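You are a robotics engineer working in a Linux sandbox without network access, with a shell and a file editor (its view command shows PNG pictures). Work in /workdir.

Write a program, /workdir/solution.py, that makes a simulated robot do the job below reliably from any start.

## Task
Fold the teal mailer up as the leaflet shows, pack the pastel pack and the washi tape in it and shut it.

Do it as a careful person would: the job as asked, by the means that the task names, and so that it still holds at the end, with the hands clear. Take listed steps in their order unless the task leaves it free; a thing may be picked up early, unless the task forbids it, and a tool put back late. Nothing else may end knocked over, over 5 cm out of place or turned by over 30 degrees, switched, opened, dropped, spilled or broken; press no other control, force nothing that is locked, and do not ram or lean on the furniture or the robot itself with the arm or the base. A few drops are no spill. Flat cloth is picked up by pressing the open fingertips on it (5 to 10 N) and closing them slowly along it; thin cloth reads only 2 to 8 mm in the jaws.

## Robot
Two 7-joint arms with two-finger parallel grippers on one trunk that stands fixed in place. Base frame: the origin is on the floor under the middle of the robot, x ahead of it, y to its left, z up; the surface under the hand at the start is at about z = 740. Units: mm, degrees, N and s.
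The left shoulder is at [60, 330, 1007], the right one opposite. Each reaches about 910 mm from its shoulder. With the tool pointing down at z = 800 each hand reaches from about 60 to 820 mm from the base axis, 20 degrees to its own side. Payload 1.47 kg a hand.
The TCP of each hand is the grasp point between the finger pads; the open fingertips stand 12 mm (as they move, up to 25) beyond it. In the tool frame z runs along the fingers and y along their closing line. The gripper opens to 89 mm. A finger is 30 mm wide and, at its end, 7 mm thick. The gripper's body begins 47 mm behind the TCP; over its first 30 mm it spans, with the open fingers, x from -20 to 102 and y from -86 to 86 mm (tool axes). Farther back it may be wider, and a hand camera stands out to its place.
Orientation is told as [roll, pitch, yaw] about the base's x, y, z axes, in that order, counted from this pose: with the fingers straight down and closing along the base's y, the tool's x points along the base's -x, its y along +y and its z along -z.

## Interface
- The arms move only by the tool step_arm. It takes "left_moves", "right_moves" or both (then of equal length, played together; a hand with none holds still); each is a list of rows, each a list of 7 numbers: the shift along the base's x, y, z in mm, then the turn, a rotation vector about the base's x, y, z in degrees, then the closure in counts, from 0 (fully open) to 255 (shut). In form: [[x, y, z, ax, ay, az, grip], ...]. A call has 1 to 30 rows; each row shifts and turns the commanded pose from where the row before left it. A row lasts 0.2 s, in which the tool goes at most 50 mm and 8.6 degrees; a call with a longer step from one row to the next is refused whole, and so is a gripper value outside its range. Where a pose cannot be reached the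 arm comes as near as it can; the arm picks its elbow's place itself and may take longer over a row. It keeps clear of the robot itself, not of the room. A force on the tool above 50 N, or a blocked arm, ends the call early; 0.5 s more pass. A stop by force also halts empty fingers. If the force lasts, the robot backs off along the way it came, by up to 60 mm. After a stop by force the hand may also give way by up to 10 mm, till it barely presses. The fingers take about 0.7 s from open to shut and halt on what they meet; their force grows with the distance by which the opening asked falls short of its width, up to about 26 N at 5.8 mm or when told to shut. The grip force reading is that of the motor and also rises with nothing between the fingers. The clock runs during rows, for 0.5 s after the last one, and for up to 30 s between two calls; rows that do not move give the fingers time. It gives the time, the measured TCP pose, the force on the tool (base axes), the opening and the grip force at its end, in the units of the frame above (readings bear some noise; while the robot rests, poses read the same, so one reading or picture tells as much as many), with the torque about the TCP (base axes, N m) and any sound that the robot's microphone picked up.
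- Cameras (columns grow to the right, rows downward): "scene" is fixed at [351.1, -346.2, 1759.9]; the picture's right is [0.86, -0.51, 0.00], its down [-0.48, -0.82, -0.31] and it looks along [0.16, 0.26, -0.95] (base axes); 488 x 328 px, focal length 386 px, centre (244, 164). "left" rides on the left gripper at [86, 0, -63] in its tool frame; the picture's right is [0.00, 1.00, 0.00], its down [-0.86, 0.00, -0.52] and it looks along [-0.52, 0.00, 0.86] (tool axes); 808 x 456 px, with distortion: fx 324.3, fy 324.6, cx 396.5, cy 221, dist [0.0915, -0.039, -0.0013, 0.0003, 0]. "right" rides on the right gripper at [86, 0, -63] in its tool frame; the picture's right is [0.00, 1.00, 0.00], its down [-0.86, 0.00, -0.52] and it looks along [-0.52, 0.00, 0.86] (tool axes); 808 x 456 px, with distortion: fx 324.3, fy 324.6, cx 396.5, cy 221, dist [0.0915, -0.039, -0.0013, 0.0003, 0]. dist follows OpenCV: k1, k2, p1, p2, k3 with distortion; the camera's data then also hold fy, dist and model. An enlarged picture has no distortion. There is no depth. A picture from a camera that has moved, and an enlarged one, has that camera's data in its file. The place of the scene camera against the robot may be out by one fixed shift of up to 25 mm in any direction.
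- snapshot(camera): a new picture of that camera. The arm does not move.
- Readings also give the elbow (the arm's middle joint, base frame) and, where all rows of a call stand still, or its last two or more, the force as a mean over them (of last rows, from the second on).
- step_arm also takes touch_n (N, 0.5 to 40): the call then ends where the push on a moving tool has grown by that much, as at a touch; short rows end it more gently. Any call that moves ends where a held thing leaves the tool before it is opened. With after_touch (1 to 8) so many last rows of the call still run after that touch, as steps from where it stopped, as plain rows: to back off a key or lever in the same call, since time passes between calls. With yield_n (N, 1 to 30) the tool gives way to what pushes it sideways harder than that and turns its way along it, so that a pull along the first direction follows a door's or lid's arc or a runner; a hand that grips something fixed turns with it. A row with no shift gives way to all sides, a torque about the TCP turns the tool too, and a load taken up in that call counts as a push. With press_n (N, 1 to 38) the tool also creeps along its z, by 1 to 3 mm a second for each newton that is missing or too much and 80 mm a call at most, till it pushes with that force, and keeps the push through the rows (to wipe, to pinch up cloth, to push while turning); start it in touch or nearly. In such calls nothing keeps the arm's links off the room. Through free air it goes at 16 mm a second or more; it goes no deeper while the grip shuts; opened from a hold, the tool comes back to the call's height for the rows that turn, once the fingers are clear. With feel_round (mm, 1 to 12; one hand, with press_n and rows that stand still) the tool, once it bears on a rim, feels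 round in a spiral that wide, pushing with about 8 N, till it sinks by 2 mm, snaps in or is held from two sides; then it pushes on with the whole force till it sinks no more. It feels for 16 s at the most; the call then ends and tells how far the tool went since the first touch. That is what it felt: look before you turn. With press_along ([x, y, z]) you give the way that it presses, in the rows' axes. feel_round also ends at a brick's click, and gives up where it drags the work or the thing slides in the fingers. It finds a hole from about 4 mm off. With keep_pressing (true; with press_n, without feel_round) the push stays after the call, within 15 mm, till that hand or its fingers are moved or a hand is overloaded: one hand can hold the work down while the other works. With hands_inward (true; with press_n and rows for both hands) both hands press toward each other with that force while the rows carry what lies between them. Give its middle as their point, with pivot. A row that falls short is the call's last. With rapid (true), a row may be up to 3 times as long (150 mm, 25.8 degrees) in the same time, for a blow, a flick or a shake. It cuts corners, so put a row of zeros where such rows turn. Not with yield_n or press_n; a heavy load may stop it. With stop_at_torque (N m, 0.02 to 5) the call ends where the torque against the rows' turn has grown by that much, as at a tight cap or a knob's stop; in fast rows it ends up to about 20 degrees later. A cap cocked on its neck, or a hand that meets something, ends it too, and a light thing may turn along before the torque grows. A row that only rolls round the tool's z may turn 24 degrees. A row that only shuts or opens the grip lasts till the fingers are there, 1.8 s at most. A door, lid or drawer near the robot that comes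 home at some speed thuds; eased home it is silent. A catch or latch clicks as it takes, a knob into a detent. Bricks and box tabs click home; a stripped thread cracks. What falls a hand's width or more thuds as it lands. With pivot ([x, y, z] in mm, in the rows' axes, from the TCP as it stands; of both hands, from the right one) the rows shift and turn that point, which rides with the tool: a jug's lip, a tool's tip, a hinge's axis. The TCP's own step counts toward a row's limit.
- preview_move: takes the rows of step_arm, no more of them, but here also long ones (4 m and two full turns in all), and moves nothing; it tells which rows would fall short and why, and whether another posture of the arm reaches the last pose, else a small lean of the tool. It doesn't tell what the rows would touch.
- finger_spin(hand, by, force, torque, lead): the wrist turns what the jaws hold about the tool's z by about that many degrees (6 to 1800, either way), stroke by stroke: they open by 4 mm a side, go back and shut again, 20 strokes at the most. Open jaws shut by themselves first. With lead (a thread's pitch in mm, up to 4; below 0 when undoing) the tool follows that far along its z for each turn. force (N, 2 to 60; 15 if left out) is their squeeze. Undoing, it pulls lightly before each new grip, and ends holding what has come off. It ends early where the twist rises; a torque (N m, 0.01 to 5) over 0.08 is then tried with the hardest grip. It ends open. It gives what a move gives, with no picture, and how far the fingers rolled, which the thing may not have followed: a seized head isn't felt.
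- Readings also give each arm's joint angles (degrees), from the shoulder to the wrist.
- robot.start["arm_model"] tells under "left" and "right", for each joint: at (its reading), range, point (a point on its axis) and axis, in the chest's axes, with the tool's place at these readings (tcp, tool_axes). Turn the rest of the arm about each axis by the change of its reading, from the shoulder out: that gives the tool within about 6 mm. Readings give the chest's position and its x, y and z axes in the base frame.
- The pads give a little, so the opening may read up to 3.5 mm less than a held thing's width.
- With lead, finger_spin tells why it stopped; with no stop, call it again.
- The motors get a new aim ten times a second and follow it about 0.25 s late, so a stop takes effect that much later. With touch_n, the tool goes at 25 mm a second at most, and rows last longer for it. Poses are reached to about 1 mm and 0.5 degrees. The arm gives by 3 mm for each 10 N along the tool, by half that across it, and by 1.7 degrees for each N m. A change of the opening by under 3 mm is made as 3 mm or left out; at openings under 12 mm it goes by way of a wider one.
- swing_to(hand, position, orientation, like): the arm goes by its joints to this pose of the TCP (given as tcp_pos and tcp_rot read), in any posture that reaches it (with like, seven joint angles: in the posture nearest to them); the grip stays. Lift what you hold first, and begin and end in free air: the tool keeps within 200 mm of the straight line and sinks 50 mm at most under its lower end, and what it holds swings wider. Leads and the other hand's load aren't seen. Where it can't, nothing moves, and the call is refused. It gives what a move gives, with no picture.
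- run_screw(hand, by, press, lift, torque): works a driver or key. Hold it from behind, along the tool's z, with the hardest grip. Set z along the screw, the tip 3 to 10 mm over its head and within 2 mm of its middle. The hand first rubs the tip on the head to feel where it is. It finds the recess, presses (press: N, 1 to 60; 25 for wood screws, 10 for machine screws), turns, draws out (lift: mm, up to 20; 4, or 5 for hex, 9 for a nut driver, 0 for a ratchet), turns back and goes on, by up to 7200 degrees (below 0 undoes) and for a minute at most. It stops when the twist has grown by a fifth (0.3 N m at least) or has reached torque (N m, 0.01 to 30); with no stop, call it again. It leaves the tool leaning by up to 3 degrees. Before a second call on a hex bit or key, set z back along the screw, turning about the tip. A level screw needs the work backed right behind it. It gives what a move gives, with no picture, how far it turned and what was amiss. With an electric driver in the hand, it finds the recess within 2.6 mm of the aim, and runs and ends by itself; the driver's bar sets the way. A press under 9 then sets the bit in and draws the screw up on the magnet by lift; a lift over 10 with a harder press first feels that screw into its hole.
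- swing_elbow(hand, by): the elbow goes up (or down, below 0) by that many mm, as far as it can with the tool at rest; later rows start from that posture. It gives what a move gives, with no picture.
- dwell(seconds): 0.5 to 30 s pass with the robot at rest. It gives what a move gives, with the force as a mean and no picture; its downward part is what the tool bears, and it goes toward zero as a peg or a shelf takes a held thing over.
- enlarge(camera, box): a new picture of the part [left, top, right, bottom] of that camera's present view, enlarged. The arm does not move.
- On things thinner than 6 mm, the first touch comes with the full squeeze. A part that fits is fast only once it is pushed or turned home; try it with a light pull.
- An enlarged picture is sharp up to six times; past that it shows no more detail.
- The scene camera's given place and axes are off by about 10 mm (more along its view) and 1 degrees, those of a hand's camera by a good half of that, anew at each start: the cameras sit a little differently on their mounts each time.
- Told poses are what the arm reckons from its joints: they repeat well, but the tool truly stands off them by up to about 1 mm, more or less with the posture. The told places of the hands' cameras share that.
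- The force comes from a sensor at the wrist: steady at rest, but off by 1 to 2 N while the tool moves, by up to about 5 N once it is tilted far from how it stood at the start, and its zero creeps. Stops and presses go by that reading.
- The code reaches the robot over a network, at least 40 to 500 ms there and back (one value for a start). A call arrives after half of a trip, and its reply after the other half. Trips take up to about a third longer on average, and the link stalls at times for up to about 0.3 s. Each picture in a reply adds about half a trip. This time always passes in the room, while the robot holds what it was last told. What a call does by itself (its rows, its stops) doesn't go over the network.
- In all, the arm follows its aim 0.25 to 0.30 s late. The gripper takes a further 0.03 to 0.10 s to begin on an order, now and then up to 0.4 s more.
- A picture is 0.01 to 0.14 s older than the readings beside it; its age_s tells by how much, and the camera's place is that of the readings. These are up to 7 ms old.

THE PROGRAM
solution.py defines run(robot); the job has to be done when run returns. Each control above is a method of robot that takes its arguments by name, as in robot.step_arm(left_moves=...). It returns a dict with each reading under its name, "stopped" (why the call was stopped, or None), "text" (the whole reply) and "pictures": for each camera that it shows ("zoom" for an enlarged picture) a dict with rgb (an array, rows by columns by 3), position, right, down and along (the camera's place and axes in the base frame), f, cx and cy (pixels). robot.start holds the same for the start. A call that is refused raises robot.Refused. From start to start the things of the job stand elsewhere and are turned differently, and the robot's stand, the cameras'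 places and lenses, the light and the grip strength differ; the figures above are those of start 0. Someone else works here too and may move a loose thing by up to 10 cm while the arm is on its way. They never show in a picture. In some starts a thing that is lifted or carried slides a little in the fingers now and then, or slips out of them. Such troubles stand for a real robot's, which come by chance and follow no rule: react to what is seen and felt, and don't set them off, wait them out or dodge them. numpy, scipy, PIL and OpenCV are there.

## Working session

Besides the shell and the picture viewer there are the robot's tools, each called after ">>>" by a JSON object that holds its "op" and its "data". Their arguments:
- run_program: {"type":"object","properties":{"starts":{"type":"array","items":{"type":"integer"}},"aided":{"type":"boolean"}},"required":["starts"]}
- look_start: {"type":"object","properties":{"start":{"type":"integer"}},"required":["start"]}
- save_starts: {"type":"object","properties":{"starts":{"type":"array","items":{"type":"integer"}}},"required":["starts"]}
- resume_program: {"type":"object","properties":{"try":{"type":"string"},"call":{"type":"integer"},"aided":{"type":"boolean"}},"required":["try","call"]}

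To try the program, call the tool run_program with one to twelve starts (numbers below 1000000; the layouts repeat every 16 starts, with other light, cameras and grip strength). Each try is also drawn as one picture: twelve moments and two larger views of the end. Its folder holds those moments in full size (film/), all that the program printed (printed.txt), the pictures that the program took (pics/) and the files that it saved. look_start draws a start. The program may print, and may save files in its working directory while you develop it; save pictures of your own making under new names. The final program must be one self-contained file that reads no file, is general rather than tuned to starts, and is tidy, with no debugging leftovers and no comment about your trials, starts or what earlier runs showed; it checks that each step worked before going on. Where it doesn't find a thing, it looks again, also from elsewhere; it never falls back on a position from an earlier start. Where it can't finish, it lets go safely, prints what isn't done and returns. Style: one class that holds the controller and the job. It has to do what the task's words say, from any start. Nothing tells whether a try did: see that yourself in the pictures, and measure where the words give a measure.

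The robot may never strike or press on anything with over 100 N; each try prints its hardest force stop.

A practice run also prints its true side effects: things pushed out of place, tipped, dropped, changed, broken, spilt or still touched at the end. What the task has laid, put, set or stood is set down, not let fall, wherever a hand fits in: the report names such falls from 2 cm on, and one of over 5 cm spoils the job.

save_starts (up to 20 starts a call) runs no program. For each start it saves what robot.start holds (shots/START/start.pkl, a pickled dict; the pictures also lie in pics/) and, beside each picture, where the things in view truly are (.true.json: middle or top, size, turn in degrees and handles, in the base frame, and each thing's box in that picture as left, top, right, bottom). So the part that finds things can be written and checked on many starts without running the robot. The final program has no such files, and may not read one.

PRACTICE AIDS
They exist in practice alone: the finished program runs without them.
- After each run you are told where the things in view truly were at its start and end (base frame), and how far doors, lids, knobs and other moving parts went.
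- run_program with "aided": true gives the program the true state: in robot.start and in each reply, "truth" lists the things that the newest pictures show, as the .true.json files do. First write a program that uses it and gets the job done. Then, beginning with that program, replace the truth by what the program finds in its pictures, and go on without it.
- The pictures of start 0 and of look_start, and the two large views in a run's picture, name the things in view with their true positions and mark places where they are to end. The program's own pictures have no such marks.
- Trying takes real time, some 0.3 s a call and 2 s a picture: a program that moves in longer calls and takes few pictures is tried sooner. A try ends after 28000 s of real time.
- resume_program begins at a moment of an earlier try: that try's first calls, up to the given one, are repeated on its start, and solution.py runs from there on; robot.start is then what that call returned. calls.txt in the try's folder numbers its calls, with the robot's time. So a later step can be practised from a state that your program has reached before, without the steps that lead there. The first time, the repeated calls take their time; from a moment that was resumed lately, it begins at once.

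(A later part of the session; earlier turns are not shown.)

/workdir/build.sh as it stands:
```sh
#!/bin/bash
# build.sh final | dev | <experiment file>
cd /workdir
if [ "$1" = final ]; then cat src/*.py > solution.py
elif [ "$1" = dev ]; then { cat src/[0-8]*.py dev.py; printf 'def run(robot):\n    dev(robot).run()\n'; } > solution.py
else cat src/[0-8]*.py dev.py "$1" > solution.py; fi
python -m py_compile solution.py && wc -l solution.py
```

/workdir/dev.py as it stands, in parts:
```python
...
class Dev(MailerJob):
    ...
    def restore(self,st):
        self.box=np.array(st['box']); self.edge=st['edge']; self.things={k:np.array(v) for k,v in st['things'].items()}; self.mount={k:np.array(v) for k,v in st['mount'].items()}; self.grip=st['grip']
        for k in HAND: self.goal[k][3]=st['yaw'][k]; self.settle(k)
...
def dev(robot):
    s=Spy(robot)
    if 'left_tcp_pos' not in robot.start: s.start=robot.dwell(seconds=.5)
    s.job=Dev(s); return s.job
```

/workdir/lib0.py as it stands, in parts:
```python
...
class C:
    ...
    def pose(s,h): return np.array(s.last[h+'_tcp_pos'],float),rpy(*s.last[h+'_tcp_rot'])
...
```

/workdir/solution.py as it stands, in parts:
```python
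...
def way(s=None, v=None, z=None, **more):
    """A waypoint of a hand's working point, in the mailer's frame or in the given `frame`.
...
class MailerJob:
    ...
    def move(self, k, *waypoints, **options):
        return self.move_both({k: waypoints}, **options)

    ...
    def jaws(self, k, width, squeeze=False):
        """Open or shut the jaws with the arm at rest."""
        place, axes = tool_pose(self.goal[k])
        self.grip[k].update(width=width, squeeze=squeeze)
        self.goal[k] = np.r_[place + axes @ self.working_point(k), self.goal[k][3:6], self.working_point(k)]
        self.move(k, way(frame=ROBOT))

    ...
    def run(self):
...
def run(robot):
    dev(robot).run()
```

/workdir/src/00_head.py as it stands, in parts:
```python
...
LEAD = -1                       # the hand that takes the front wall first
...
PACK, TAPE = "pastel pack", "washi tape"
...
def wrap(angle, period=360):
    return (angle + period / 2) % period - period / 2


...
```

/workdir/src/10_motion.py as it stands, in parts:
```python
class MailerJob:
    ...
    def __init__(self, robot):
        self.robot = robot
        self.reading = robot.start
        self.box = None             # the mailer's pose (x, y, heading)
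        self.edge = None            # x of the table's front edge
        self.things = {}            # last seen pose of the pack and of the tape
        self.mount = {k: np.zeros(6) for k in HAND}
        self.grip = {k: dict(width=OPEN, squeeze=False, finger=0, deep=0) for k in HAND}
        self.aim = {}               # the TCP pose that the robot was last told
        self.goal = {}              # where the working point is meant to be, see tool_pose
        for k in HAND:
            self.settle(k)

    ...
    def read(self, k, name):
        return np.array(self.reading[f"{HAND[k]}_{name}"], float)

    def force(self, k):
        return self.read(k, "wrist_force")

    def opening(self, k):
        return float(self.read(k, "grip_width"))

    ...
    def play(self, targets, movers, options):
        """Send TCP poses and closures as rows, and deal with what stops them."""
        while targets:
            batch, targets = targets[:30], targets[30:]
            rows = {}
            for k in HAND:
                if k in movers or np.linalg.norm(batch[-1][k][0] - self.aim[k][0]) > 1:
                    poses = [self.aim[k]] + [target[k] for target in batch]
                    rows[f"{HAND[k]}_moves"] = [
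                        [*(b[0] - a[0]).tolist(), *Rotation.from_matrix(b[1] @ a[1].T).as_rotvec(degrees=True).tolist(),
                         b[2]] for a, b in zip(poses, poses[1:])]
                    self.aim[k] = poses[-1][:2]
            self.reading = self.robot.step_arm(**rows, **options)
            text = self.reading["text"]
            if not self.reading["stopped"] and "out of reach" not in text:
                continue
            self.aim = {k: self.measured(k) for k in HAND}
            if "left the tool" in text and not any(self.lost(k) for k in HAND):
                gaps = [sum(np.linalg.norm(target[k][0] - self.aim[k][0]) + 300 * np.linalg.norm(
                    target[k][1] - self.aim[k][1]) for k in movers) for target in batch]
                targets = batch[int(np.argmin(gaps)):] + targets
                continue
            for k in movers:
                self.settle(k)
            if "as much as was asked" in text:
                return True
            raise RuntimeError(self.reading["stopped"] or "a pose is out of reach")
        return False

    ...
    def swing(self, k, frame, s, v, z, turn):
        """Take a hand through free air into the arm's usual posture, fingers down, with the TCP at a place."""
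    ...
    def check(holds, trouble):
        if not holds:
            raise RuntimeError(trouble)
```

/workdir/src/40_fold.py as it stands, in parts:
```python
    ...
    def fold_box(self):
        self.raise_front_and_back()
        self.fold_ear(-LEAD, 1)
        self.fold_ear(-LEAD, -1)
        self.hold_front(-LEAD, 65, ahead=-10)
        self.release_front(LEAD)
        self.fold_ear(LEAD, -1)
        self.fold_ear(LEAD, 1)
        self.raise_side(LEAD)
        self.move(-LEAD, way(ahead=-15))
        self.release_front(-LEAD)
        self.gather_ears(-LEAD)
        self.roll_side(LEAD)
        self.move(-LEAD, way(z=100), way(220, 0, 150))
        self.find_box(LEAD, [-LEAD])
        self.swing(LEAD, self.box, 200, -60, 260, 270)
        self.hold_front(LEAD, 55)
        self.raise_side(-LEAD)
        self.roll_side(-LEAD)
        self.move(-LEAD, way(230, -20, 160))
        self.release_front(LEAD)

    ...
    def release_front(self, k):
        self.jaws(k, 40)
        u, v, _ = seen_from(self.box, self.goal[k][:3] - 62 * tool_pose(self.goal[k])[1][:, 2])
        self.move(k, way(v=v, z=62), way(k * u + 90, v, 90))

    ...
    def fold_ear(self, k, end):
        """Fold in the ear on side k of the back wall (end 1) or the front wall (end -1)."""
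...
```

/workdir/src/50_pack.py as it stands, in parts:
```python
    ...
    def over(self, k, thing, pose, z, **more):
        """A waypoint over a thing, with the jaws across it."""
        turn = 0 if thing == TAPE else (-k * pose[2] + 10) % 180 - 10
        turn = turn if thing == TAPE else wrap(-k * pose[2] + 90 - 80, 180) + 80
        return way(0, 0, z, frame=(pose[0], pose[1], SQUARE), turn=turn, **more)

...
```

View /workdir/runs/045_start22/film.png

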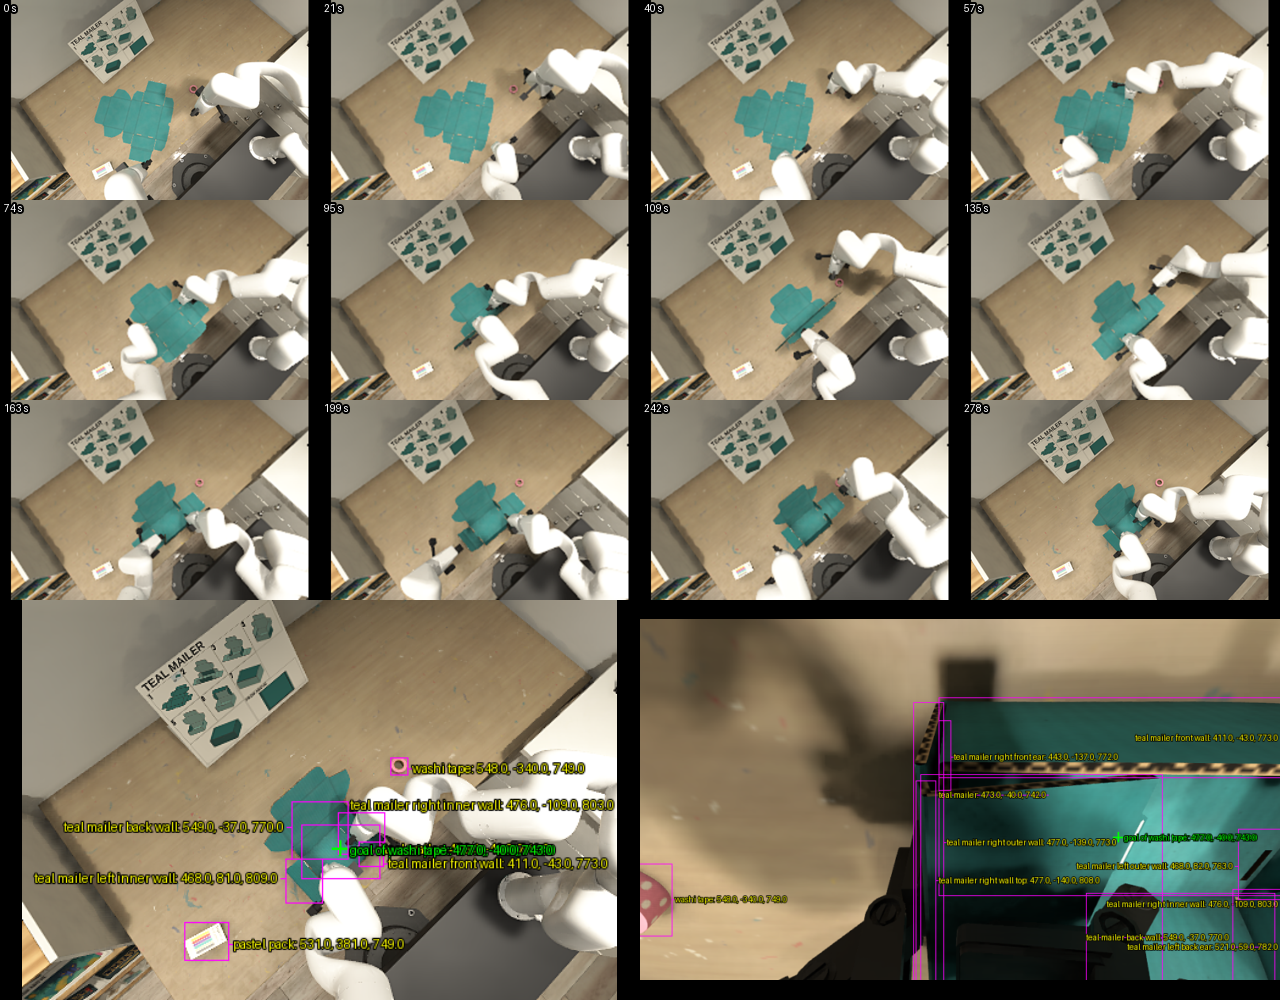

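```bash
cd /workdir && grep -n "def roll" -A26 lib*.py | cut -c1-220 | tail -70; ls runs | tail -30
```

```text
lib3.py:17:    def roll(s,k,tilt=10):
lib3.py-18-        h=HAND[k]; s.point(h,(0,0,TIP))
lib3.py-19-        def f(u,z,w,t=0):
lib3.py-20-            d=TIP-reach(w)
lib3.py-21-            return (k*(u+w/2*cd(t)+d*sd(t)),-5,z+w/2*sd(t)-d*cd(t),0,-k*t,0,counts(w))
lib3.py-22-        s.mv(h,[f(195,160,60),f(195,94,60),f(150,94,60),f(68,96,60),f(48,84,60),f(42,68,60),f(43,55,60),f(44,40,60)]); s.show(h,'',1); s.ang()
lib3.py-23-        r=s.mv(h,[f(50,26,56,tilt/2),f(53,22,56,tilt),f(62,14,47,tilt),f(69,11,40,tilt)],quiet=True); s.show(h); s.ang()
lib3.py-24-        for W in([f(76,12,32,tilt)],[f(82,13,24,tilt)],[f(87,13,16,tilt/2)],[f(91,12,6)]*3):
lib3.py-25-            r=s.mv(h,W,quiet=True); s.show(h); s.ang()
lib3.py-26-            if r['stopped'] or np.linalg.norm(s.F(h))>25: raise RuntimeError('roll')
lib3.py-27-        s.setgrip(h,counts(40)); s.mv(h,[f(74,90,40)]); s.ang()
lib3.py-28-    def seat(s,k):
lib3.py-29-        h=HAND[k]; s.point(h,(0,0,TIP))
lib3.py-30-        s.mv(h,[(k*94,-5,90,0,0,0,255),(k*94,-5,72),(k*94,-5,63),(k*94,-5,55)],quiet=True); s.show(h); s.ang()
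lib3.py-31-        s.mv(h,[(k*94,-5,110)]); s.ang('seated')
lib3.py-32-    def swing(s,h,p,yaw,j7):
lib3.py-33-        s.note(s.r.swing_to(hand=h,position=[float(x) for x in p],orientation=[0,0,yaw],like=[50,-15,-30,120,-8,75,j7])); s.sync(h); s.show(h,'swung',1)
027_start6
028_start6
029_start6
030_start6
031_start6
032_start6
033_start6
034_start6
035_start6
036_start6
037_start6
038_start6
039_start6
040_start6
041_start6
042_start6
043_start6
044_start16
044_start17
044_start18
044_start20
044_start21
044_start23
044_start24
044_start25
044_start26
044_start29
044_start30
044_start31
045_start22
```

```bash
cd /workdir && grep -l "click" runs/0[23]*/*.txt runs/04[0-3]*/*.txt | head -20; sed -n 1,16p lib3.py | cut -c1-260; cat e17.py | cut -c1-240
```

```text
runs/036_start6/printed.txt
runs/039_start6/printed.txt
    def flap(s,k):
        a=HAND[-k]; h=HAND[k]; s.point(a,(0,0,reach(2.5)+63.5-26)); s.point(h,(0,0,TIP)); u=s.toB(s.p[a])[0]; v=-50
        s.mv(a,[(u,-61.5,66,k*270,-k*8,0)]); s.ang('lifted')
        s.mv(h,[(k*235,-110,90,-k*180,k*45,0,255),(k*205,-100,14),(k*205,v,14)]); s.show(h,'under',1); s.ang()
        s.mv(a,[(u,-61.5,2.5)],step=20); s.ang('lowered')
        def at(b,o): return (k*(98+135*cd(b)-o+4),v+b/2,135*sd(b)-o-4)
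        s.mv(h,[at(28,24),at(36,21),at(45,18),(k*156,-20,86),(k*130,-10,88),(k*104,0,86)]); s.show(h); s.ang()
        s.mv(h,[(k*78,0,85)],step=8); s.show(h); s.ang()
        s.dwell(2)
        s.mv(h,[(k*102,0,92),(k*160,0,100),(k*190,0,150)]); s.ang('flap done')
    def fing(s,u,v,z,w,*o): return (u,v,z-TIP+reach(w),*(o or (None,0,0)),counts(w))
    def earpress(s,k):
        h=HAND[k]; s.point(h,(0,0,TIP)); u=k*97
        s.mv(h,[s.fing(u,6,100,75,-k*270,0,0),s.fing(u,6,74,75)]); s.ang('above')
        for w,v,z in((75,6,66),(62,2,62),(46,0,57),(34,0,52),(24,0,44)):
            s.mv(h,[s.fing(u,v,z,w)],quiet=True); s.show(h,w); s.ang()
def run(robot):
    s=D(robot); s.setbox(478,43); s.snap('scene'); s.ang()
    a,b='right','left'; w=50; s.point(b,(0,0,reach(w)))
    s.o[a][0]=-270
    def at(l,d=80): return (0,61.5-d*cd(l)+15+1.25*sd(l),64+d*sd(l)+1.25*cd(l))
    s.mv(a,[(0,-66,14,-270,0,-48)]); s.show(a,'',1)
    s.mv(b,[at(l) for l in np.linspace(90,36,8)]); s.show(b,36); s.ang()
    s.mv(a,[(0,-105,30),(0,-105,92)]); s.ang()
    s.mv(b,[at(30)]); s.show(b,30); s.ang()
    s.mv(a,[(0,-52,92)],step=10); s.show(a); s.ang(); s.snap('scene')
    s.mv(b,[at(l) for l in np.linspace(30,21,4)]); s.show(b,20); s.show(a); s.ang()
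    s.mv(a,[(0,-100,100),(100,-100,150)]); s.ang()
    for l in (12,6,0,-3,-6):
        s.mv(b,[at(l,100)]); s.show(b,l); s.ang()
        if np.linalg.norm(s.F(b))>20: break
    s.dwell(3); s.mv(b,[at(5,100),at(15,100),(0,0,160)],step=8); s.ang('open?'); s.dwell(5); s.ang(); s.dwell(15); s.ang(); s.snap('scene')
```

```bash
cd /workdir && cut -c1-250 runs/036_start6/printed.txt | tail -60; echo; cut -c1-250 runs/039_start6/printed.txt | tail -45
```

```text
 r t 218.0 tip [92.7 -4.2 65.3] cmd [94. -5. 59.] F [ 2.9 -3.3 13.4] w 0.0
 t218 | d [0. 0. 1.] dy 1.0 tilt 0 lbe=69 lfe=81 l=-2 rbe=90 rfe=90 riw=95 row=90 rwt=84
[]
 r t 218.9 tip [92.6 -4.3 64.7] cmd [94. -5. 56.] F [ 4.7 -4.8 18.5] w 0.0
 t219 | d [0. 0. 1.] dy 1.0 tilt 0 lbe=69 lfe=81 l=-2 rbe=90 rfe=90 riw=91 row=90 rwt=88
[]
 t220 | d [0. 0. 2.] dy 1.0 tilt 0 lbe=69 lfe=81 l=-2 rbe=90 rfe=90 riw=90 row=90 rwt=89
released t222 | d [-1.  1.  1.] dy 0.0 tilt 0 bw=90 fw=89 lbe=68 lfe=81 l=-1 rbe=90 rfe=90 riw=90 row=90 rwt=89
 r t 228.9 tip [193.  -43.1 184.9] cmd [193.  -43.1 184.9] F [ 0.1 -0.1  0.1] w 0.0 q [ 43.  -9. -17. 129.  -3.  59. 118.]
grab r t 232.4 tip [ 54.8 -61.5   2.6] cmd [ 55.  -61.5   2.5] F [ 0.1 -0.   0.5] w 2.9 q [ 48.  16.  -7. 126.   4.  38. 129.]
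 t232 | d [-1.  1.  2.] dy 0.0 tilt 0 bw=90 fw=89 lbe=68 lfe=80 l=-1 rbe=90 rfe=90 riw=90 row=90 rwt=89
lifted t234 | d [ 0.  0. 58.] dy 0.0 tilt 8 bw=90 fw=90 lbe=68 lfe=80 l=-1 rbe=90 rfe=90 riw=90 row=90 rwt=89
under l t 237.7 tip [-214.6  -25.8   15.3] cmd [-212.  -25.   18.] F [-2.5  0.3  1.9] w 0.0 q [-11.  19.  -0. 135.  58.  55. -59.]
 t238 | d [ 4.  1. 55.] dy 0.0 tilt 6 bw=90 fw=90 lbe=68 lfe=80 liw=1 low=1 lwt=1 l=-1 rbe=90 rfe=90 riw=90 row=90 rwt=89
lowered t239 | d [ 1.  1. 12.] dy 0.0 tilt 6 bw=90 fw=90 lbe=68 lfe=80 liw=2 low=4 lwt=2 l=-1 rbe=90 rfe=90 riw=90 row=90 rwt=89
 l t 241.6 tip [-61.5  -1.1  86.4] cmd [-62.   0.  90.] F [ 0.9 -0.3  1.2] w 0.0
 t242 | d [ 1.  4. 12.] dy 0.0 tilt 6 bw=90 fw=89 lbe=71 lfe=81 low=5 lwt=50 rbe=90 rfe=90 riw=90 row=90 rwt=89
flap done t247 | d [ 1.  3. 12.] dy 0.0 tilt 6 bw=87 fw=89 lbe=71 lfe=81 low=5 lwt=50 rbe=90 rfe=90 riw=90 row=90 rwt=89
 l t 255.7 tip [-74.   -5.4  34.8] cmd [-74.   -5.   36.2] F [ 1.5 -0.7  2.5] w 60.5 q [  13.   16.   14.  128.   -6.   37. -148.]
 t256 | d [1. 2. 8.] dy 0.0 tilt 4 bw=88 fw=89 lbe=90 lfe=90 liw=8 low=-2 lwt=150 rbe=90 rfe=90 riw=90 row=90 rwt=89
 l t 256.9 tip [-82.8  -5.3  21.6] cmd [-81.1  -5.   23.9] F [0.  0.  2.1] w 56.9
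 t257 | d [4. 2. 6.] dy 0.0 tilt 2 bw=88 fw=89 lbe=89 lfe=89 liw=7 low=-4 lwt=151 rbe=90 rfe=90 riw=90 row=90 rwt=89
[]
 l t 258.4 tip [-84.6  -5.7  15. ] cmd [-85.4  -5.   16.5] F [ 1.  -0.3  3.7] w 46.8
 t258 | d [6. 1. 3.] dy 0.0 tilt 1 bw=88 fw=89 lbe=94 lfe=94 liw=7 low=-3 lwt=155 rbe=90 rfe=90 riw=90 row=90 rwt=89
[]
 l t 259.9 tip [-88.4  -5.2  12.5] cmd [-88.8  -5.   13.7] F [ 1.  -1.4  4.5] w 40.0
 t260 | d [6. 1. 2.] dy 0.0 tilt 1 bw=88 fw=89 lbe=99 lfe=99 liw=8 low=-2 lwt=158 rbe=90 rfe=90 riw=90 row=90 rwt=89
[]
 l t 261.5 tip [-90.8  -5.7  12.7] cmd [-91.8  -5.   14.7] F [ 1.1 -0.8  3.7] w 32.0
 t262 | d [7. 1. 2.] dy 0.0 tilt 0 bw=88 fw=90 lbe=100 lfe=100 liw=9 low=-2 lwt=158 rbe=90 rfe=90 riw=90 row=90 rwt=89
[]
 l t 262.4 tip [-92.3  -4.8  15.3] cmd [-93.8  -5.   15.4] F [ 1.5 -1.4  5.8] w 27.4
 t262 | d [6. 1. 3.] dy 0.0 tilt 1 bw=88 fw=90 lbe=98 lfe=98 liw=10 low=-5 lwt=157 rbe=90 rfe=90 riw=90 row=90 rwt=89
[]
 l t 264.0 tip [-94.8  -4.8  18.8] cmd [-94.9  -5.   14. ] F [-1.7 -5.3 16.4] w 24.1
 t264 | d [6. 1. 5.] dy 0.0 tilt 2 bw=87 fw=89 lbe=94 lfe=94 liw=10 low=-9 lwt=157 rbe=90 rfe=90 riw=90 row=90 rwt=89
[]
  off left 7.5 1.6
[]
 l t 265.7 tip [-94.8  -4.6  19.5] cmd [-94.  -5.  12.] F [-2.2 -6.5 22.7] w 23.8
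 t266 | d [6. 1. 5.] dy 0.0 tilt 2 bw=86 fw=89 lbe=94 lfe=94 liw=10 low=-9 lwt=157 rbe=90 rfe=90 riw=90 row=90 rwt=89
 t268 | d [5. 1. 5.] dy 0.0 tilt 2 bw=87 fw=90 lbe=82 lfe=84 liw=4 low=-6 lwt=147 rbe=90 rfe=90 riw=90 row=90 rwt=89
  off left 3.3 3.0
 t270 | d [5. 1. 5.] dy 0.0 tilt 2 bw=87 fw=90 lbe=73 lfe=84 liw=2 low=1 lwt=94 rbe=90 rfe=90 riw=90 row=90 rwt=89
  off left 3.0 3.0
 l t 272.0 tip [-95.5  -5.2  62.3] cmd [-94.  -5.  65.] F [ 0.8 -0.3  0.7] w 0.0
 t272 | d [5. 1. 5.] dy 0.0 tilt 2 bw=87 fw=90 lbe=73 lfe=84 liw=2 low=1 lwt=94 rbe=90 rfe=90 riw=90 row=90 rwt=89
[]
 l t 272.9 tip [-95.2  -4.8  60.2] cmd [-94.  -5.  62.] F [ 0.2 -0.7  2.9] w 0.0
 t273 | d [ 5. -0.  4.] dy 0.0 tilt 2 bw=87 fw=90 lbe=73 lfe=84 liw=2 low=1 lwt=94 rbe=90 rfe=90 riw=90 row=90 rwt=89
[]
 l t 273.9 tip [-95.9  -5.5  57.1] cmd [-94.  -5.  59.] F [-0.  -0.5  3.2] w 0.0
 t274 | d [ 6. -0.  3.] dy 0.0 tilt 1 bw=87 fw=90 lbe=73 lfe=84 liw=2 low=1 lwt=94 rbe=90 rfe=90 riw=90 row=90 rwt=89
[]
 l t 274.9 tip [-95.7  -4.8  54. ] cmd [-94.  -5.  56.] F [ 0.1 -0.6  4. ] w 0.0
 t275 | d [ 7. -0.  1.] dy 0.0 tilt 0 bw=87 fw=90 lbe=73 lfe=84 liw=2 low=1 lwt=94 rbe=90 rfe=90 riw=90 row=90 rwt=89
[]
  off left 3.6 3.0
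 t276 | d [ 6. -0.  3.] dy 0.0 tilt 0 bw=87 fw=90 lbe=73 lfe=84 liw=2 low=1 lwt=94 rbe=90 rfe=90 riw=90 row=90 rwt=89

 r t 195.2 tip [88.8 -4.5 15. ] cmd [88.8 -5.  13.7] F [-1.3  0.   1.6] w 40.0
 t195 | d [-2.  2.  1.] dy 1.0 tilt 0 riw=60
 r t 196.8 tip [89.9 -5.5 15.7] cmd [91.8 -5.  14.7] F [-4.   0.5  0.2] w 33.5
 t197 | d [-1.  1.  2.] dy 1.0 tilt 0 riw=64
 r t 198.3 tip [92.  -4.9 17.1] cmd [93.8 -5.  15.4] F [-3.1 -0.2  1.3] w 26.6
 t198 | d [0. 2. 2.] dy 1.0 tilt 0 riw=88 rwt=79
 r t 199.2 tip [94.  -4.8 16.4] cmd [94.9 -5.  14. ] F [-1.4 -0.5  3.7] w 17.3
 t199 | d [-1.  2.  1.] dy 1.0 tilt 0 riw=104 rwt=71
 r t 200.6 tip [94.1 -4.5 14.8] cmd [94. -5. 12.] F [-0.3 -0.6  5. ] w 9.7
 t201 | d [-1.  2.  1.] dy 1.0 tilt 0 rwt=77
 t203 | d [-1.  2.  2.] dy 1.0 tilt 0 riw=100 rwt=79
  ! heard: click, click 205.4
 r t 205.4 tip [93.1 -4.3 64.8] cmd [94. -5. 55.] F [ 4.8 -5.2 18.9] w 0.0
 t205 | d [-1.  2.  1.] dy 1.0 tilt 0 riw=91 rwt=88
seated t206 | d [-1.  2.  2.] dy 1.0 tilt 0 
released t208 | d [-2.  3.  1.] dy 0.0 tilt 0 l=-1
swung r t 213.8 tip [190.2 -40.  144.4] cmd [190.2 -40.  144.4] F [0.3 0.1 0.2] w 0.0 q [ 44.  -5. -18. 133.  -2.  52. 117.]
grab r t 217.4 tip [ 54.7 -61.8   3.2] cmd [ 55.  -61.5   2.5] F [ 0.3 -0.1  0.1] w 2.9 q [ 49.  13. -10. 132.  17.  31. 115.]
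 t217 | d [-3. -1.  2.] dy 0.0 tilt 0 lbe=83 lfe=87
lifted t219 | d [-2. -1. 64.] dy 0.0 tilt 0 
under l t 222.9 tip [-204.6  -51.2   13.1] cmd [-205.  -50.   14.] F [ 1.7 -3.3  1.3] w 0.0 q [  5.  16. -16. 140.  64.  57. -63.]
 t223 | d [ 0.  5. 66.] dy -2.0 tilt 0 
lowered t224 | d [-2.  1.  2.] dy 0.0 tilt 0 liw=7 low=14 lwt=7
 l t 226.5 tip [-103.8    0.4   86.1] cmd [-104.    0.   86.] F [-0.  -0.5  1. ] w 0.0
 t226 | d [-2.  0.  2.] dy 0.0 tilt 0 lbe=89 lfe=89 liw=4 low=88 lwt=5
 l t 228.1 tip [-79.6   0.9  86.2] cmd [-78.   0.  85.] F [-3.1 -0.1  2.8] w 0.0
 t228 | d [0. 1. 2.] dy 0.0 tilt 0 liw=12 low=90 lwt=32
flap done t232 | d [-3.  0.  2.] dy 0.0 tilt 0 liw=1 low=48 lwt=16
 l t 241.1 tip [-74.   -5.1  37.7] cmd [-74.   -5.   36.2] F [ 0.3 -0.1  3.2] w 60.5 q [  28.   15.   -1.  129.    1.   37. -153.]
 t241 | d [-3.  0.  2.] dy 0.0 tilt 0 liw=15 low=90 lwt=100
 l t 242.6 tip [-88.8  -5.3  14.6] cmd [-88.8  -5.3  14.6] F [ 1.2 -0.2  2.3] w 40.3
 t243 | d [-3.  0.  2.] dy 0.0 tilt 0 liw=54
 l t 244.2 tip [-91.4  -4.9  15.3] cmd [-91.8  -5.   14.7] F [0.  0.2 1.7] w 33.8
 t244 | d [-3.  0.  2.] dy 0.0 tilt 0 liw=64 lwt=96
 l t 245.1 tip [-93.5  -4.5  16.1] cmd [-93.8  -5.   15.4] F [-0.8 -0.5  3.3] w 28.1
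 t245 | d [-2.  0.  2.] dy 0.0 tilt 0 liw=84 lwt=82
 l t 246.7 tip [-94.2  -4.4  16.2] cmd [-94.9  -5.   14. ] F [-1.1  0.   4.9] w 19.4
 t247 | d [-2.  0.  2.] dy 0.0 tilt 0 liw=99 lwt=72
 l t 248.0 tip [-96.2  -3.9  15.6] cmd [-94.  -5.  12.] F [-4.7 -0.9  8.9] w 9.7
 t248 | d [-2.  0.  2.] dy 0.0 tilt 0 liw=105 lwt=75
 t251 | d [-3.  0.  2.] dy 0.0 tilt 0 liw=100 lwt=79
  ! heard: click, click 252.7
 l t 252.7 tip [-92.5  -4.4  64.4] cmd [-94.  -5.  55.] F [-0.4 -6.2 17.3] w 0.0
 t253 | d [-3.  0.  2.] dy 0.0 tilt 0 liw=86 lwt=94
seated t254 | d [-3. -1.  2.] dy 0.0 tilt 0 
```

```bash
cd /workdir && cut -c1-700 runs/045_start22/states.txt | tail -4; tail -5 runs/045_start22/calls.txt | cut -c1-200; sed -n 98,102p runs/045_start22/calls.txt | cut -c1-200
```

```text
84 raise_side (-1,) | {'box': [480.0, -42.62165024646328, -90.0], 'edge': (350.0998496708782), 'things': {'pastel pack': [530.9540984857928, 383.5526785422024, 167.00250322308673], 'washi tape': [550.0998496708783, -340.0, 2.4358352228025852]}, 'mount': {-1: [4.359902775620768, 2.0239734101781712, -12.971940539482876, 0.1524926696288394, 0.523817429462668, 0.4229473641430632], 1: [-3.502224118500504, 6.200394468672486, -11.480016127500768, 0.0364737806674869, -0.1546070562554445, 0.24301097159621218]}, 'grip': {-1: {'width': 0, 'squeeze': False, 'finger': 0, 'deep': 0}, 1: {'width': 2.5, 'squeeze': True, 'finger': 0, 'deep': 37.5}}, 'yaw': {-1: 191.42857142857142, 1: -270.0}}
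100 roll_side (-1,) | {'box': [480.0, -42.62165024646328, -90.0], 'edge': (350.0998496708782), 'things': {'pastel pack': [530.9540984857928, 383.5526785422024, 167.00250322308673], 'washi tape': [550.0998496708783, -340.0, 2.4358352228025852]}, 'mount': {-1: [4.359902775620768, 2.0239734101781712, -12.971940539482876, 0.1524926696288394, 0.523817429462668, 0.4229473641430632], 1: [-3.502224118500504, 6.200394468672486, -11.480016127500768, 0.0364737806674869, -0.1546070562554445, 0.24301097159621218]}, 'grip': {-1: {'width': 0, 'squeeze': False, 'finger': 0, 'deep': 0}, 1: {'width': 24, 'squeeze': False, 'finger': 0, 'deep': 0}}, 'yaw': {-1: 180.0, 1: -270.0}}
118 raise_side (1,) | {'box': [472.98973648630925, -43.666253857246126, -87.0828194897713], 'edge': (350.0998496708782), 'things': {'pastel pack': [530.9540984857928, 383.5526785422024, 167.00250322308673], 'washi tape': [550.0998496708783, -340.0, 2.4358352228025852]}, 'mount': {-1: [4.359902775620768, 2.0239734101781712, -12.971940539482876, 0.1524926696288394, 0.523817429462668, 0.4229473641430632], 1: [-3.502224118500504, 6.200394468672486, -11.480016127500768, 0.0364737806674869, -0.1546070562554445, 0.24301097159621218]}, 'grip': {-1: {'width': 2.5, 'squeeze': True, 'finger': 0, 'deep': 37.5}, 1: {'width': 24, 'squeeze': False, 'finger': 0, 'deep': 0}}, 'yaw': {-1: 272.9171805102287, 1
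125 roll_side (1,) | {'box': [472.98973648630925, -43.666253857246126, -87.0828194897713], 'edge': (350.0998496708782), 'things': {'pastel pack': [530.9540984857928, 383.5526785422024, 167.00250322308673], 'washi tape': [550.0998496708783, -340.0, 2.4358352228025852]}, 'mount': {-1: [4.359902775620768, 2.0239734101781712, -12.971940539482876, 0.1524926696288394, 0.523817429462668, 0.4229473641430632], 1: [-3.502224118500504, 6.200394468672486, -11.480016127500768, 0.0364737806674869, -0.1546070562554445, 0.24301097159621218]}, 'grip': {-1: {'width': 2.5, 'squeeze': True, 'finger': 0, 'deep': 37.5}, 1: {'width': 0, 'squeeze': False, 'finger': 0, 'deep': 0}}, 'yaw': {-1: 272.9171805102287, 1: 
130 272.7 s step_arm
131 273.6 s step_arm
132 275.0 s step_arm
133 276.6 s step_arm
134 277.9 s step_arm
98 206.4 s step_arm
99 207.8 s step_arm
100 208.7 s step_arm
101 215.4 s step_arm
102 217.1 s step_arm
```

```bash
cd /workdir && cat > mk.sh <<'EOF'
#!/bin/bash
# mk.sh RUN CALL  < body (methods of j)   -> builds solution.py that restores the state and runs the body
cd /workdir
st=$(grep "^$2 " runs/$1*/states.txt | tail -1 | cut -d'|' -f2-)
{ echo "def run(robot):"; echo "    j=dev(robot); j.restore($st); j.robot.n=$2"; sed 's/^/    /'; } > exp.py
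./build.sh exp.py
EOF
chmod +x mk.sh
./mk.sh 045 100 <<'EOF'
k=-1; self=j
def inner(s, z, width, lean=0):
    return way(s, -5, z, turn=0, out=-lean, finger=1, width=width)
self.move(k, *[inner(s, z, 60) for s, z in ((195, 160), (195, 94), (150, 94), (68, 96), (48, 84), (42, 68),(43, 55), (44, 40))])
self.move(k, inner(50, 26, 56, 5), inner(53, 22, 56, 10), inner(62, 16, 47, 10), inner(69, 16, 40, 10))
for stage in ([inner(76, 19, 32, 10)], [inner(82, 21, 24, 10)], [inner(87, 22, 16, 5)], [inner(91, 22, 6)] * 3):
    self.move(k, *stage)
for z in (19,16,13,10,7):
    self.move(k, inner(91,z,6))
self.jaws(k,40)
self.move(k, way(z=90))
self.move(k, way(94, -5, 90, turn=0, width=0), way(z=72), way(z=63), way(z=55))
self.move(k, way(z=110))
EOF
sed -i 's/abs(t\[.now.\]-s.A.get(k,0))>2.5/abs(t["now"]-s.A.get(k,0))>1.9/' dev.py
```

```text
1037 solution.py
```

>>> {"op": "resume_program", "data": {"try": "045_start22", "call": 100, "aided": true}}

```text
start 22: the program ran to its end; ended at 236 s after 16 calls; force stops 0; side effects: swap box right front ear is still touched; swap box right back ear is still touched; swap box right dust is still touched; picture: runs/046_start22/film.png
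truly, at the start (base frame, mm): teal mailer middle [578.0, 28.0, 741.0], turned -54.0 degrees; pastel pack middle [531.0, 381.0, 749.0], turned 167.0 degrees; teal mailer inside top [582.0, 30.0, 743.0], turned -54.0 degrees; washi tape middle [543.0, -285.0, 749.0], turned -82.0 degrees; teal mailer right front ear middle [577.0, -125.0, 741.0], turned to -0.0 degrees (shut 90.0, open 0.0); teal mailer front wall middle [504.0, -27.0, 741.0], turned to 0.0 degrees (shut 90.0, open 0.0); teal mailer left inner wall middle [460.0, 189.0, 741.0], turned to 0.0 degrees (shut 90.0, open 0.0); teal mailer left wall top middle [481.0, 161.0, 741.0], turned to 0.0 degrees (shut 90.0, open 0.0); teal mailer left outer wall middle [501.0, 133.0, 741.0], turned to 0.0 degrees (shut 90.0, open 0.0); teal mailer left front ear middle [432.0, 72.0, 741.0], turned to -0.0 degrees (shut 90.0, open 0.0); teal mailer left back ear middle [580.0, 181.0, 741.0], turned to 0.0 degrees (shut 90.0, open 0.0); teal mailer right outer wall middle [656.0, -77.0, 741.0], turned to 0.0 degrees (shut 90.0, open 0.0); teal mailer right wall top middle [676.0, -105.0, 741.0], turned to 0.0 degrees (shut 90.0, open 0.0); teal mailer right inner wall middle [697.0, -132.0, 741.0], turned to 0.0 degrees (shut 90.0, open 0.0); teal mailer left lid wing middle [662.0, 227.0, 741.0], turned to 0.0 degrees (shut 90.0, open 0.0); teal mailer back wall middle [654.0, 83.0, 741.0], turned to -0.0 degrees (shut 90.0, open 0.0)
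truly, at the end (base frame, mm): teal mailer middle [483.0, -44.0, 741.0], turned -91.0 degrees; pastel pack middle [531.0, 381.0, 749.0], turned 167.0 degrees; teal mailer inside top [487.0, -44.0, 743.0], turned -91.0 degrees; washi tape middle [548.0, -340.0, 749.0], turned -81.0 degrees; teal mailer right front ear middle [448.0, -139.0, 771.0], turned to 88.4 degrees (shut 90.0, open 0.0); teal mailer right back ear middle [515.0, -142.0, 771.0], turned to 84.6 degrees (shut 90.0, open 0.0); teal mailer left wall top middle [484.0, 51.0, 805.0], turned to 88.3 degrees (shut 90.0, open 0.0); teal mailer left lid wing middle [548.0, 66.0, 865.0], turned to 0.1 degrees (shut 90.0, open 0.0); teal mailer right outer wall middle [481.0, -174.0, 742.0], turned to 0.6 degrees (shut 90.0, open 0.0); teal mailer right lid wing middle [545.0, -155.0, 865.0], turned to -0.3 degrees (shut 90.0, open 0.0); teal mailer right wall top middle [481.0, -209.0, 742.0], turned to 0.0 degrees (shut 90.0, open 0.0); teal mailer left inner wall middle [484.0, 48.0, 774.0], turned to 91.1 degrees (shut 90.0, open 0.0); teal mailer left outer wall middle [484.0, 55.0, 773.0], turned to 89.6 degrees (shut 90.0, open 0.0); teal mailer left front ear middle [451.0, 52.0, 771.0], turned to 89.6 degrees (shut 90.0, open 0.0); teal mailer left back ear middle [518.0, 51.0, 771.0], turned to 89.6 degrees (shut 90.0, open 0.0); teal mailer lid middle [546.0, -45.0, 864.0], turned to -3.8 degrees (shut 90.0, open 0.0)
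truly, parts that move: teal mailer right front ear turns from 90 (shut) to 0 (open) degrees: -0 at the start, -0 to 154.3 on the way, 88.4 at the end; teal mailer front wall turns from 90 (shut) to 0 (open) degrees: 0 at the start, -32.3 to 121.5 on the way, 90.6 at the end; teal mailer left inner wall turns from 90 (shut) to 0 (open) degrees: 0 at the start, 0 to 109.1 on the way, 91.1 at the end; teal mailer left wall top turns from 90 (shut) to 0 (open) degrees: 0 at the start, 0 to 95.2 on the way, 88.3 at the end; teal mailer left outer wall turns from 90 (shut) to 0 (open) degrees: 0 at the start, -1.8 to 90.6 on the way, 89.6 at the end; teal mailer left front ear turns from 90 (shut) to 0 (open) degrees: -0 at the start, -0 to 155.8 on the way, 89.6 at the end; teal mailer left back ear turns from 90 (shut) to 0 (open) degrees: 0 at the start, 0 to 149.2 on the way, 89.6 at the end; teal mailer right outer wall turns from 90 (shut) to 0 (open) degrees: 0 at the start, -1.2 to 0.8 on the way, 0.6 at the end
```

```bash
cd /workdir && cut -c1-260 $(ls -d runs/* | tail -1)/log.txt
```

```text
101 t215  L 96,-5,95 F0.5,-0.5,-0.2 w60.1 q155,-122,49,-133 R 97,2,48 F-0.2,-0.9,7.8 w24.4 q-84,104,54,77 | d1,2,-1 bw=91 fw=90 lbe=90 lfe=90 liw=4 low=90 lwt=19 l=-5 rbe=86 rfe=89 pack@-424,51,9/-103/0 tape@297,68,9/9/0
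102 t217  L 44,-5,41 F-0.4,0.3,1.3 w60.9 q162,-122,49,-116 R 96,2,48 F-0.5,-0.9,8.1 w24.8 q-84,104,54,77 | d1,2,-1 liw=51 lwt=69
103 t218  L 69,-5,16 F-2.4,0.3,0.2 w40.3 q167,-121,62,-108 R 96,2,48 F-0.3,-0.9,7.2 w24.4 q-84,104,54,77 | d1,2,-1 liw=64 lwt=93
104 t220  L 76,-5,19 F-2.0,-0.6,0.2 w32.8 q166,-121,63,-109 R 96,2,48 F-0.7,-0.8,7.4 w24.8 q-84,104,54,77 | d1,2,-1 liw=66
105 t221  L 81,-5,22 F-2.8,-0.3,0.4 w27.3 q165,-120,63,-109 R 97,2,48 F-0.3,-0.9,7.2 w24.8 q-84,104,54,77 | d0,3,-1 liw=82 lwt=84
106 t223  L 87,-5,22 F-2.0,-0.5,0.6 w18.1 q159,-118,57,-110 R 96,2,48 F-0.0,-0.7,7.4 w24.8 q-84,104,54,77 | d0,3,-1 liw=101 lwt=72
107 t225  L 92,-5,23 F2.3,-1.0,1.5 w9.7 q155,-116,52,-112 R 97,2,47 F-0.1,-0.4,6.6 w24.8 q-84,104,54,77 | d0,3,-1 liw=109
108 t225  L 92,-5,22 F4.7,-2.6,8.1 w9.7 q155,-116,52,-112 R 97,2,47 F-0.5,-0.3,6.5 w24.8 q-84,104,54,77 | d0,3,-1
109 t226  L 92,-5,22 F6.1,-5.4,14.7 w9.7 q155,-116,52,-112 R 97,2,47 F-0.1,-0.1,6.3 w24.8 q-84,104,54,77 | d0,3,-1
110 t227  L 92,-5,21 F7.6,-6.4,18.1 w9.7 q155,-116,52,-112 R 97,2,47 F-0.1,-0.1,6.4 w24.8 q-84,104,54,77 | d0,3,-1 liw=103 lwt=77
111 t229  L 92,-4,15 F3.7,-1.8,11.3 w9.7 q156,-117,52,-111 R 96,2,47 F0.1,-0.6,6.8 w24.8 q-84,104,54,77 | d1,3,-1 liw=100 lwt=81 #heard: click, click
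112 t230  L 92,-3,13 F4.0,-1.1,11.4 w9.7 q156,-117,51,-111 R 96,2,47 F-0.0,-0.4,6.5 w24.8 q-84,104,54,77 | d1,3,-1
113 t231 jaws:304 L 75,-3,14 F-0.3,-0.2,0.1 w39.9 q156,-117,51,-111 R 96,2,47 F-0.1,-0.7,7.0 w24.8 q-84,104,54,77 | d1,3,-1
114 t232  L 74,-5,90 F-0.0,0.1,-0.2 w39.9 q149,-107,59,-116 R 96,2,47 F-0.4,-0.4,6.9 w24.8 q-84,104,54,77 | d1,3,-1
115 t234  L 93,-5,65 F5.7,-5.5,21.6 w0.0 q151,-110,57,-114 R 96,1,47 F0.1,-0.0,6.2 w24.4 q-84,104,54,77 | d1,3,-1 liw=91 lwt=89
116 t236  L 95,-4,110 F-0.0,0.5,0.3 w0.0 q147,-104,61,-117 R 97,2,47 F0.2,-0.5,6.9 w24.8 q-84,104,54,77 | d1,3,-1
```

```bash
cd /workdir && python - <<'EOF'
import re
p='src/40_fold.py'; s=open(p).read()
old=s[s.index("        self.move(k, inner(50, 26, 56, 5)"):]
new='''        self.move(k, inner(50, 26, 56, 5), inner(53, 22, 56, 10), inner(62, 16, 47, 10), inner(69, 16, 40, 10))
        self.check(np.linalg.norm(self.force(k)) < 12, "an inner wall jams")
        self.move(k, inner(76, 19, 32, 10), inner(82, 21, 24, 10))
        self.check(np.linalg.norm(self.force(k)) < 12, "an inner wall jams")
        clicks = self.clicks
        for pinch in (6, 5, 4):
            self.move(k, *[inner(87, 24, 16, 5)] * 2, *[inner(91, 24, pinch)] * 3)
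            self.check(7 < self.opening(k) < 13, "an inner wall does not lie against its outer wall")
            self.move(k, inner(91, 7, pinch), step=3)
            if self.clicks > clicks:
                break
            self.jaws(k, 16)
        self.jaws(k, 40)
        self.move(k, way(z=90))
        self.move(k, way(94, -5, 90, turn=0, width=0), way(z=72), way(z=63), way(z=56))
        self.move(k, way(z=110))
        self.check(self.clicks > clicks, "an inner wall's tabs do not click home")

'''
s=s.replace(old,new)
s=s.replace("""        self.release_front(LEAD)
        self.fold_ear(LEAD, -1)""","""        self.release_front(LEAD)
        self.move(LEAD, way(230, -60, 200))
        self.swing(LEAD, self.box, 240, -80, 220, 180)
        self.fold_ear(LEAD, -1)""")
open(p,'w').write(s)
p='src/10_motion.py'; s=open(p).read()
s=s.replace("""        self.mount = {k""","""        self.clicks = 0             # how many the microphone has picked up
        self.mount = {k""")
s=s.replace("""            text = self.reading["text"]
""","""            text = self.reading["text"]
            self.clicks += text.count("click")
""")
open(p,'w').write(s)
p='src/50_pack.py'; s=open(p).read()
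s=s.replace("""        turn = 0 if thing == TAPE else (-k * pose[2] + 10) % 180 - 10
        turn = turn if thing == TAPE else wrap(-k * pose[2] + 90 - 80, 180) + 80
""","""        turn = 30 if thing == TAPE else (85 - k * pose[2]) % 180 + 5
""")
open(p,'w').write(s)
EOF
./build.sh dev
```

```text
1035 solution.py
```

>>> {"op": "run_program", "data": {"starts": [22], "aided": true}}

```text
start 22: the program ran to its end; ended at 347 s after 166 calls; force stops 0; side effects: swap washi is still touched; swap box right inner is still touched; picture: runs/047_start22/film.png
truly, at the start (base frame, mm): teal mailer middle [578.0, 28.0, 741.0], turned -54.0 degrees; pastel pack middle [531.0, 381.0, 749.0], turned 167.0 degrees; teal mailer inside top [582.0, 30.0, 743.0], turned -54.0 degrees; washi tape middle [543.0, -285.0, 749.0], turned -82.0 degrees; teal mailer right front ear middle [577.0, -125.0, 741.0], turned to -0.0 degrees (shut 90.0, open 0.0); teal mailer front wall middle [504.0, -27.0, 741.0], turned to 0.0 degrees (shut 90.0, open 0.0); teal mailer left inner wall middle [460.0, 189.0, 741.0], turned to 0.0 degrees (shut 90.0, open 0.0); teal mailer left wall top middle [481.0, 161.0, 741.0], turned to 0.0 degrees (shut 90.0, open 0.0); teal mailer left outer wall middle [501.0, 133.0, 741.0], turned to 0.0 degrees (shut 90.0, open 0.0); teal mailer left front ear middle [432.0, 72.0, 741.0], turned to -0.0 degrees (shut 90.0, open 0.0); teal mailer left back ear middle [580.0, 181.0, 741.0], turned to 0.0 degrees (shut 90.0, open 0.0); teal mailer right outer wall middle [656.0, -77.0, 741.0], turned to 0.0 degrees (shut 90.0, open 0.0); teal mailer right wall top middle [676.0, -105.0, 741.0], turned to 0.0 degrees (shut 90.0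, open 0.0); teal mailer right inner wall middle [697.0, -132.0, 741.0], turned to 0.0 degrees (shut 90.0, open 0.0); teal mailer left lid wing middle [662.0, 227.0, 741.0], turned to 0.0 degrees (shut 90.0, open 0.0); teal mailer back wall middle [654.0, 83.0, 741.0], turned to -0.0 degrees (shut 90.0, open 0.0)
truly, at the end (base frame, mm): teal mailer middle [512.0, -19.0, 741.0], turned -93.0 degrees; pastel pack middle [512.0, 40.0, 752.0], turned 93.0 degrees; teal mailer inside top [516.0, -19.0, 743.0], turned -93.0 degrees; washi tape middle [514.0, -74.0, 803.0], turned -62.0 degrees; teal mailer right wall top middle [507.0, -114.0, 805.0], turned to 85.7 degrees (shut 90.0, open 0.0); teal mailer right inner wall middle [508.0, -111.0, 774.0], turned to 93.6 degrees (shut 90.0, open 0.0); teal mailer right outer wall middle [507.0, -118.0, 773.0], turned to 89.6 degrees (shut 90.0, open 0.0); teal mailer right front ear middle [473.0, -112.0, 772.0], turned to 89.5 degrees (shut 90.0, open 0.0); teal mailer lid middle [575.0, -23.0, 864.0], turned to -1.3 degrees (shut 90.0, open 0.0); teal mailer back wall middle [574.0, -22.0, 773.0], turned to 89.9 degrees (shut 90.0, open 0.0); teal mailer right lid wing middle [570.0, -133.0, 865.0], turned to -0.2 degrees (shut 90.0, open 0.0); teal mailer front wall middle [451.0, -16.0, 773.0], turned to 90.0 degrees (shut 90.0, open 0.0); teal mailer left wall top middle [517.0, 76.0, 805.0], turned to 88.0 degrees (shut 90.0, open 0.0); teal mailer left inner wall middle [517.0, 72.0, 774.0], turned to 91.3 degrees (shut 90.0, open 0.0); teal mailer tuck flap middle [577.0, -23.0, 952.0], turned to -0.0 degrees (shut 90.0, open 0.0); teal mailer left outer wall middle [518.0, 79.0, 773.0], turned to 89.6 degrees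 (shut 90.0, open 0.0)
truly, parts that move: teal mailer right front ear turns from 90 (shut) to 0 (open) degrees: -0 at the start, -0 to 153.7 on the way, 89.5 at the end; teal mailer front wall turns from 90 (shut) to 0 (open) degrees: 0 at the start, -31.6 to 121.5 on the way, 90 at the end; teal mailer left inner wall turns from 90 (shut) to 0 (open) degrees: 0 at the start, 0 to 109.2 on the way, 91.3 at the end; teal mailer left wall top turns from 90 (shut) to 0 (open) degrees: 0 at the start, 0 to 99.3 on the way, 88 at the end; teal mailer left outer wall turns from 90 (shut) to 0 (open) degrees: 0 at the start, -2.3 to 90.5 on the way, 89.6 at the end; teal mailer left front ear turns from 90 (shut) to 0 (open) degrees: -0 at the start, -0 to 157.3 on the way, 89.5 at the end; teal mailer left back ear turns from 90 (shut) to 0 (open) degrees: 0 at the start, 0 to 147.8 on the way, 89.5 at the end; teal mailer right outer wall turns from 90 (shut) to 0 (open) degrees: 0 at the start, -0.9 to 90.4 on the way, 89.6 at the end
Stopped, as the washi tape does not go in. Not done: pack the things, fold the lid's flaps, shut the lid.
```

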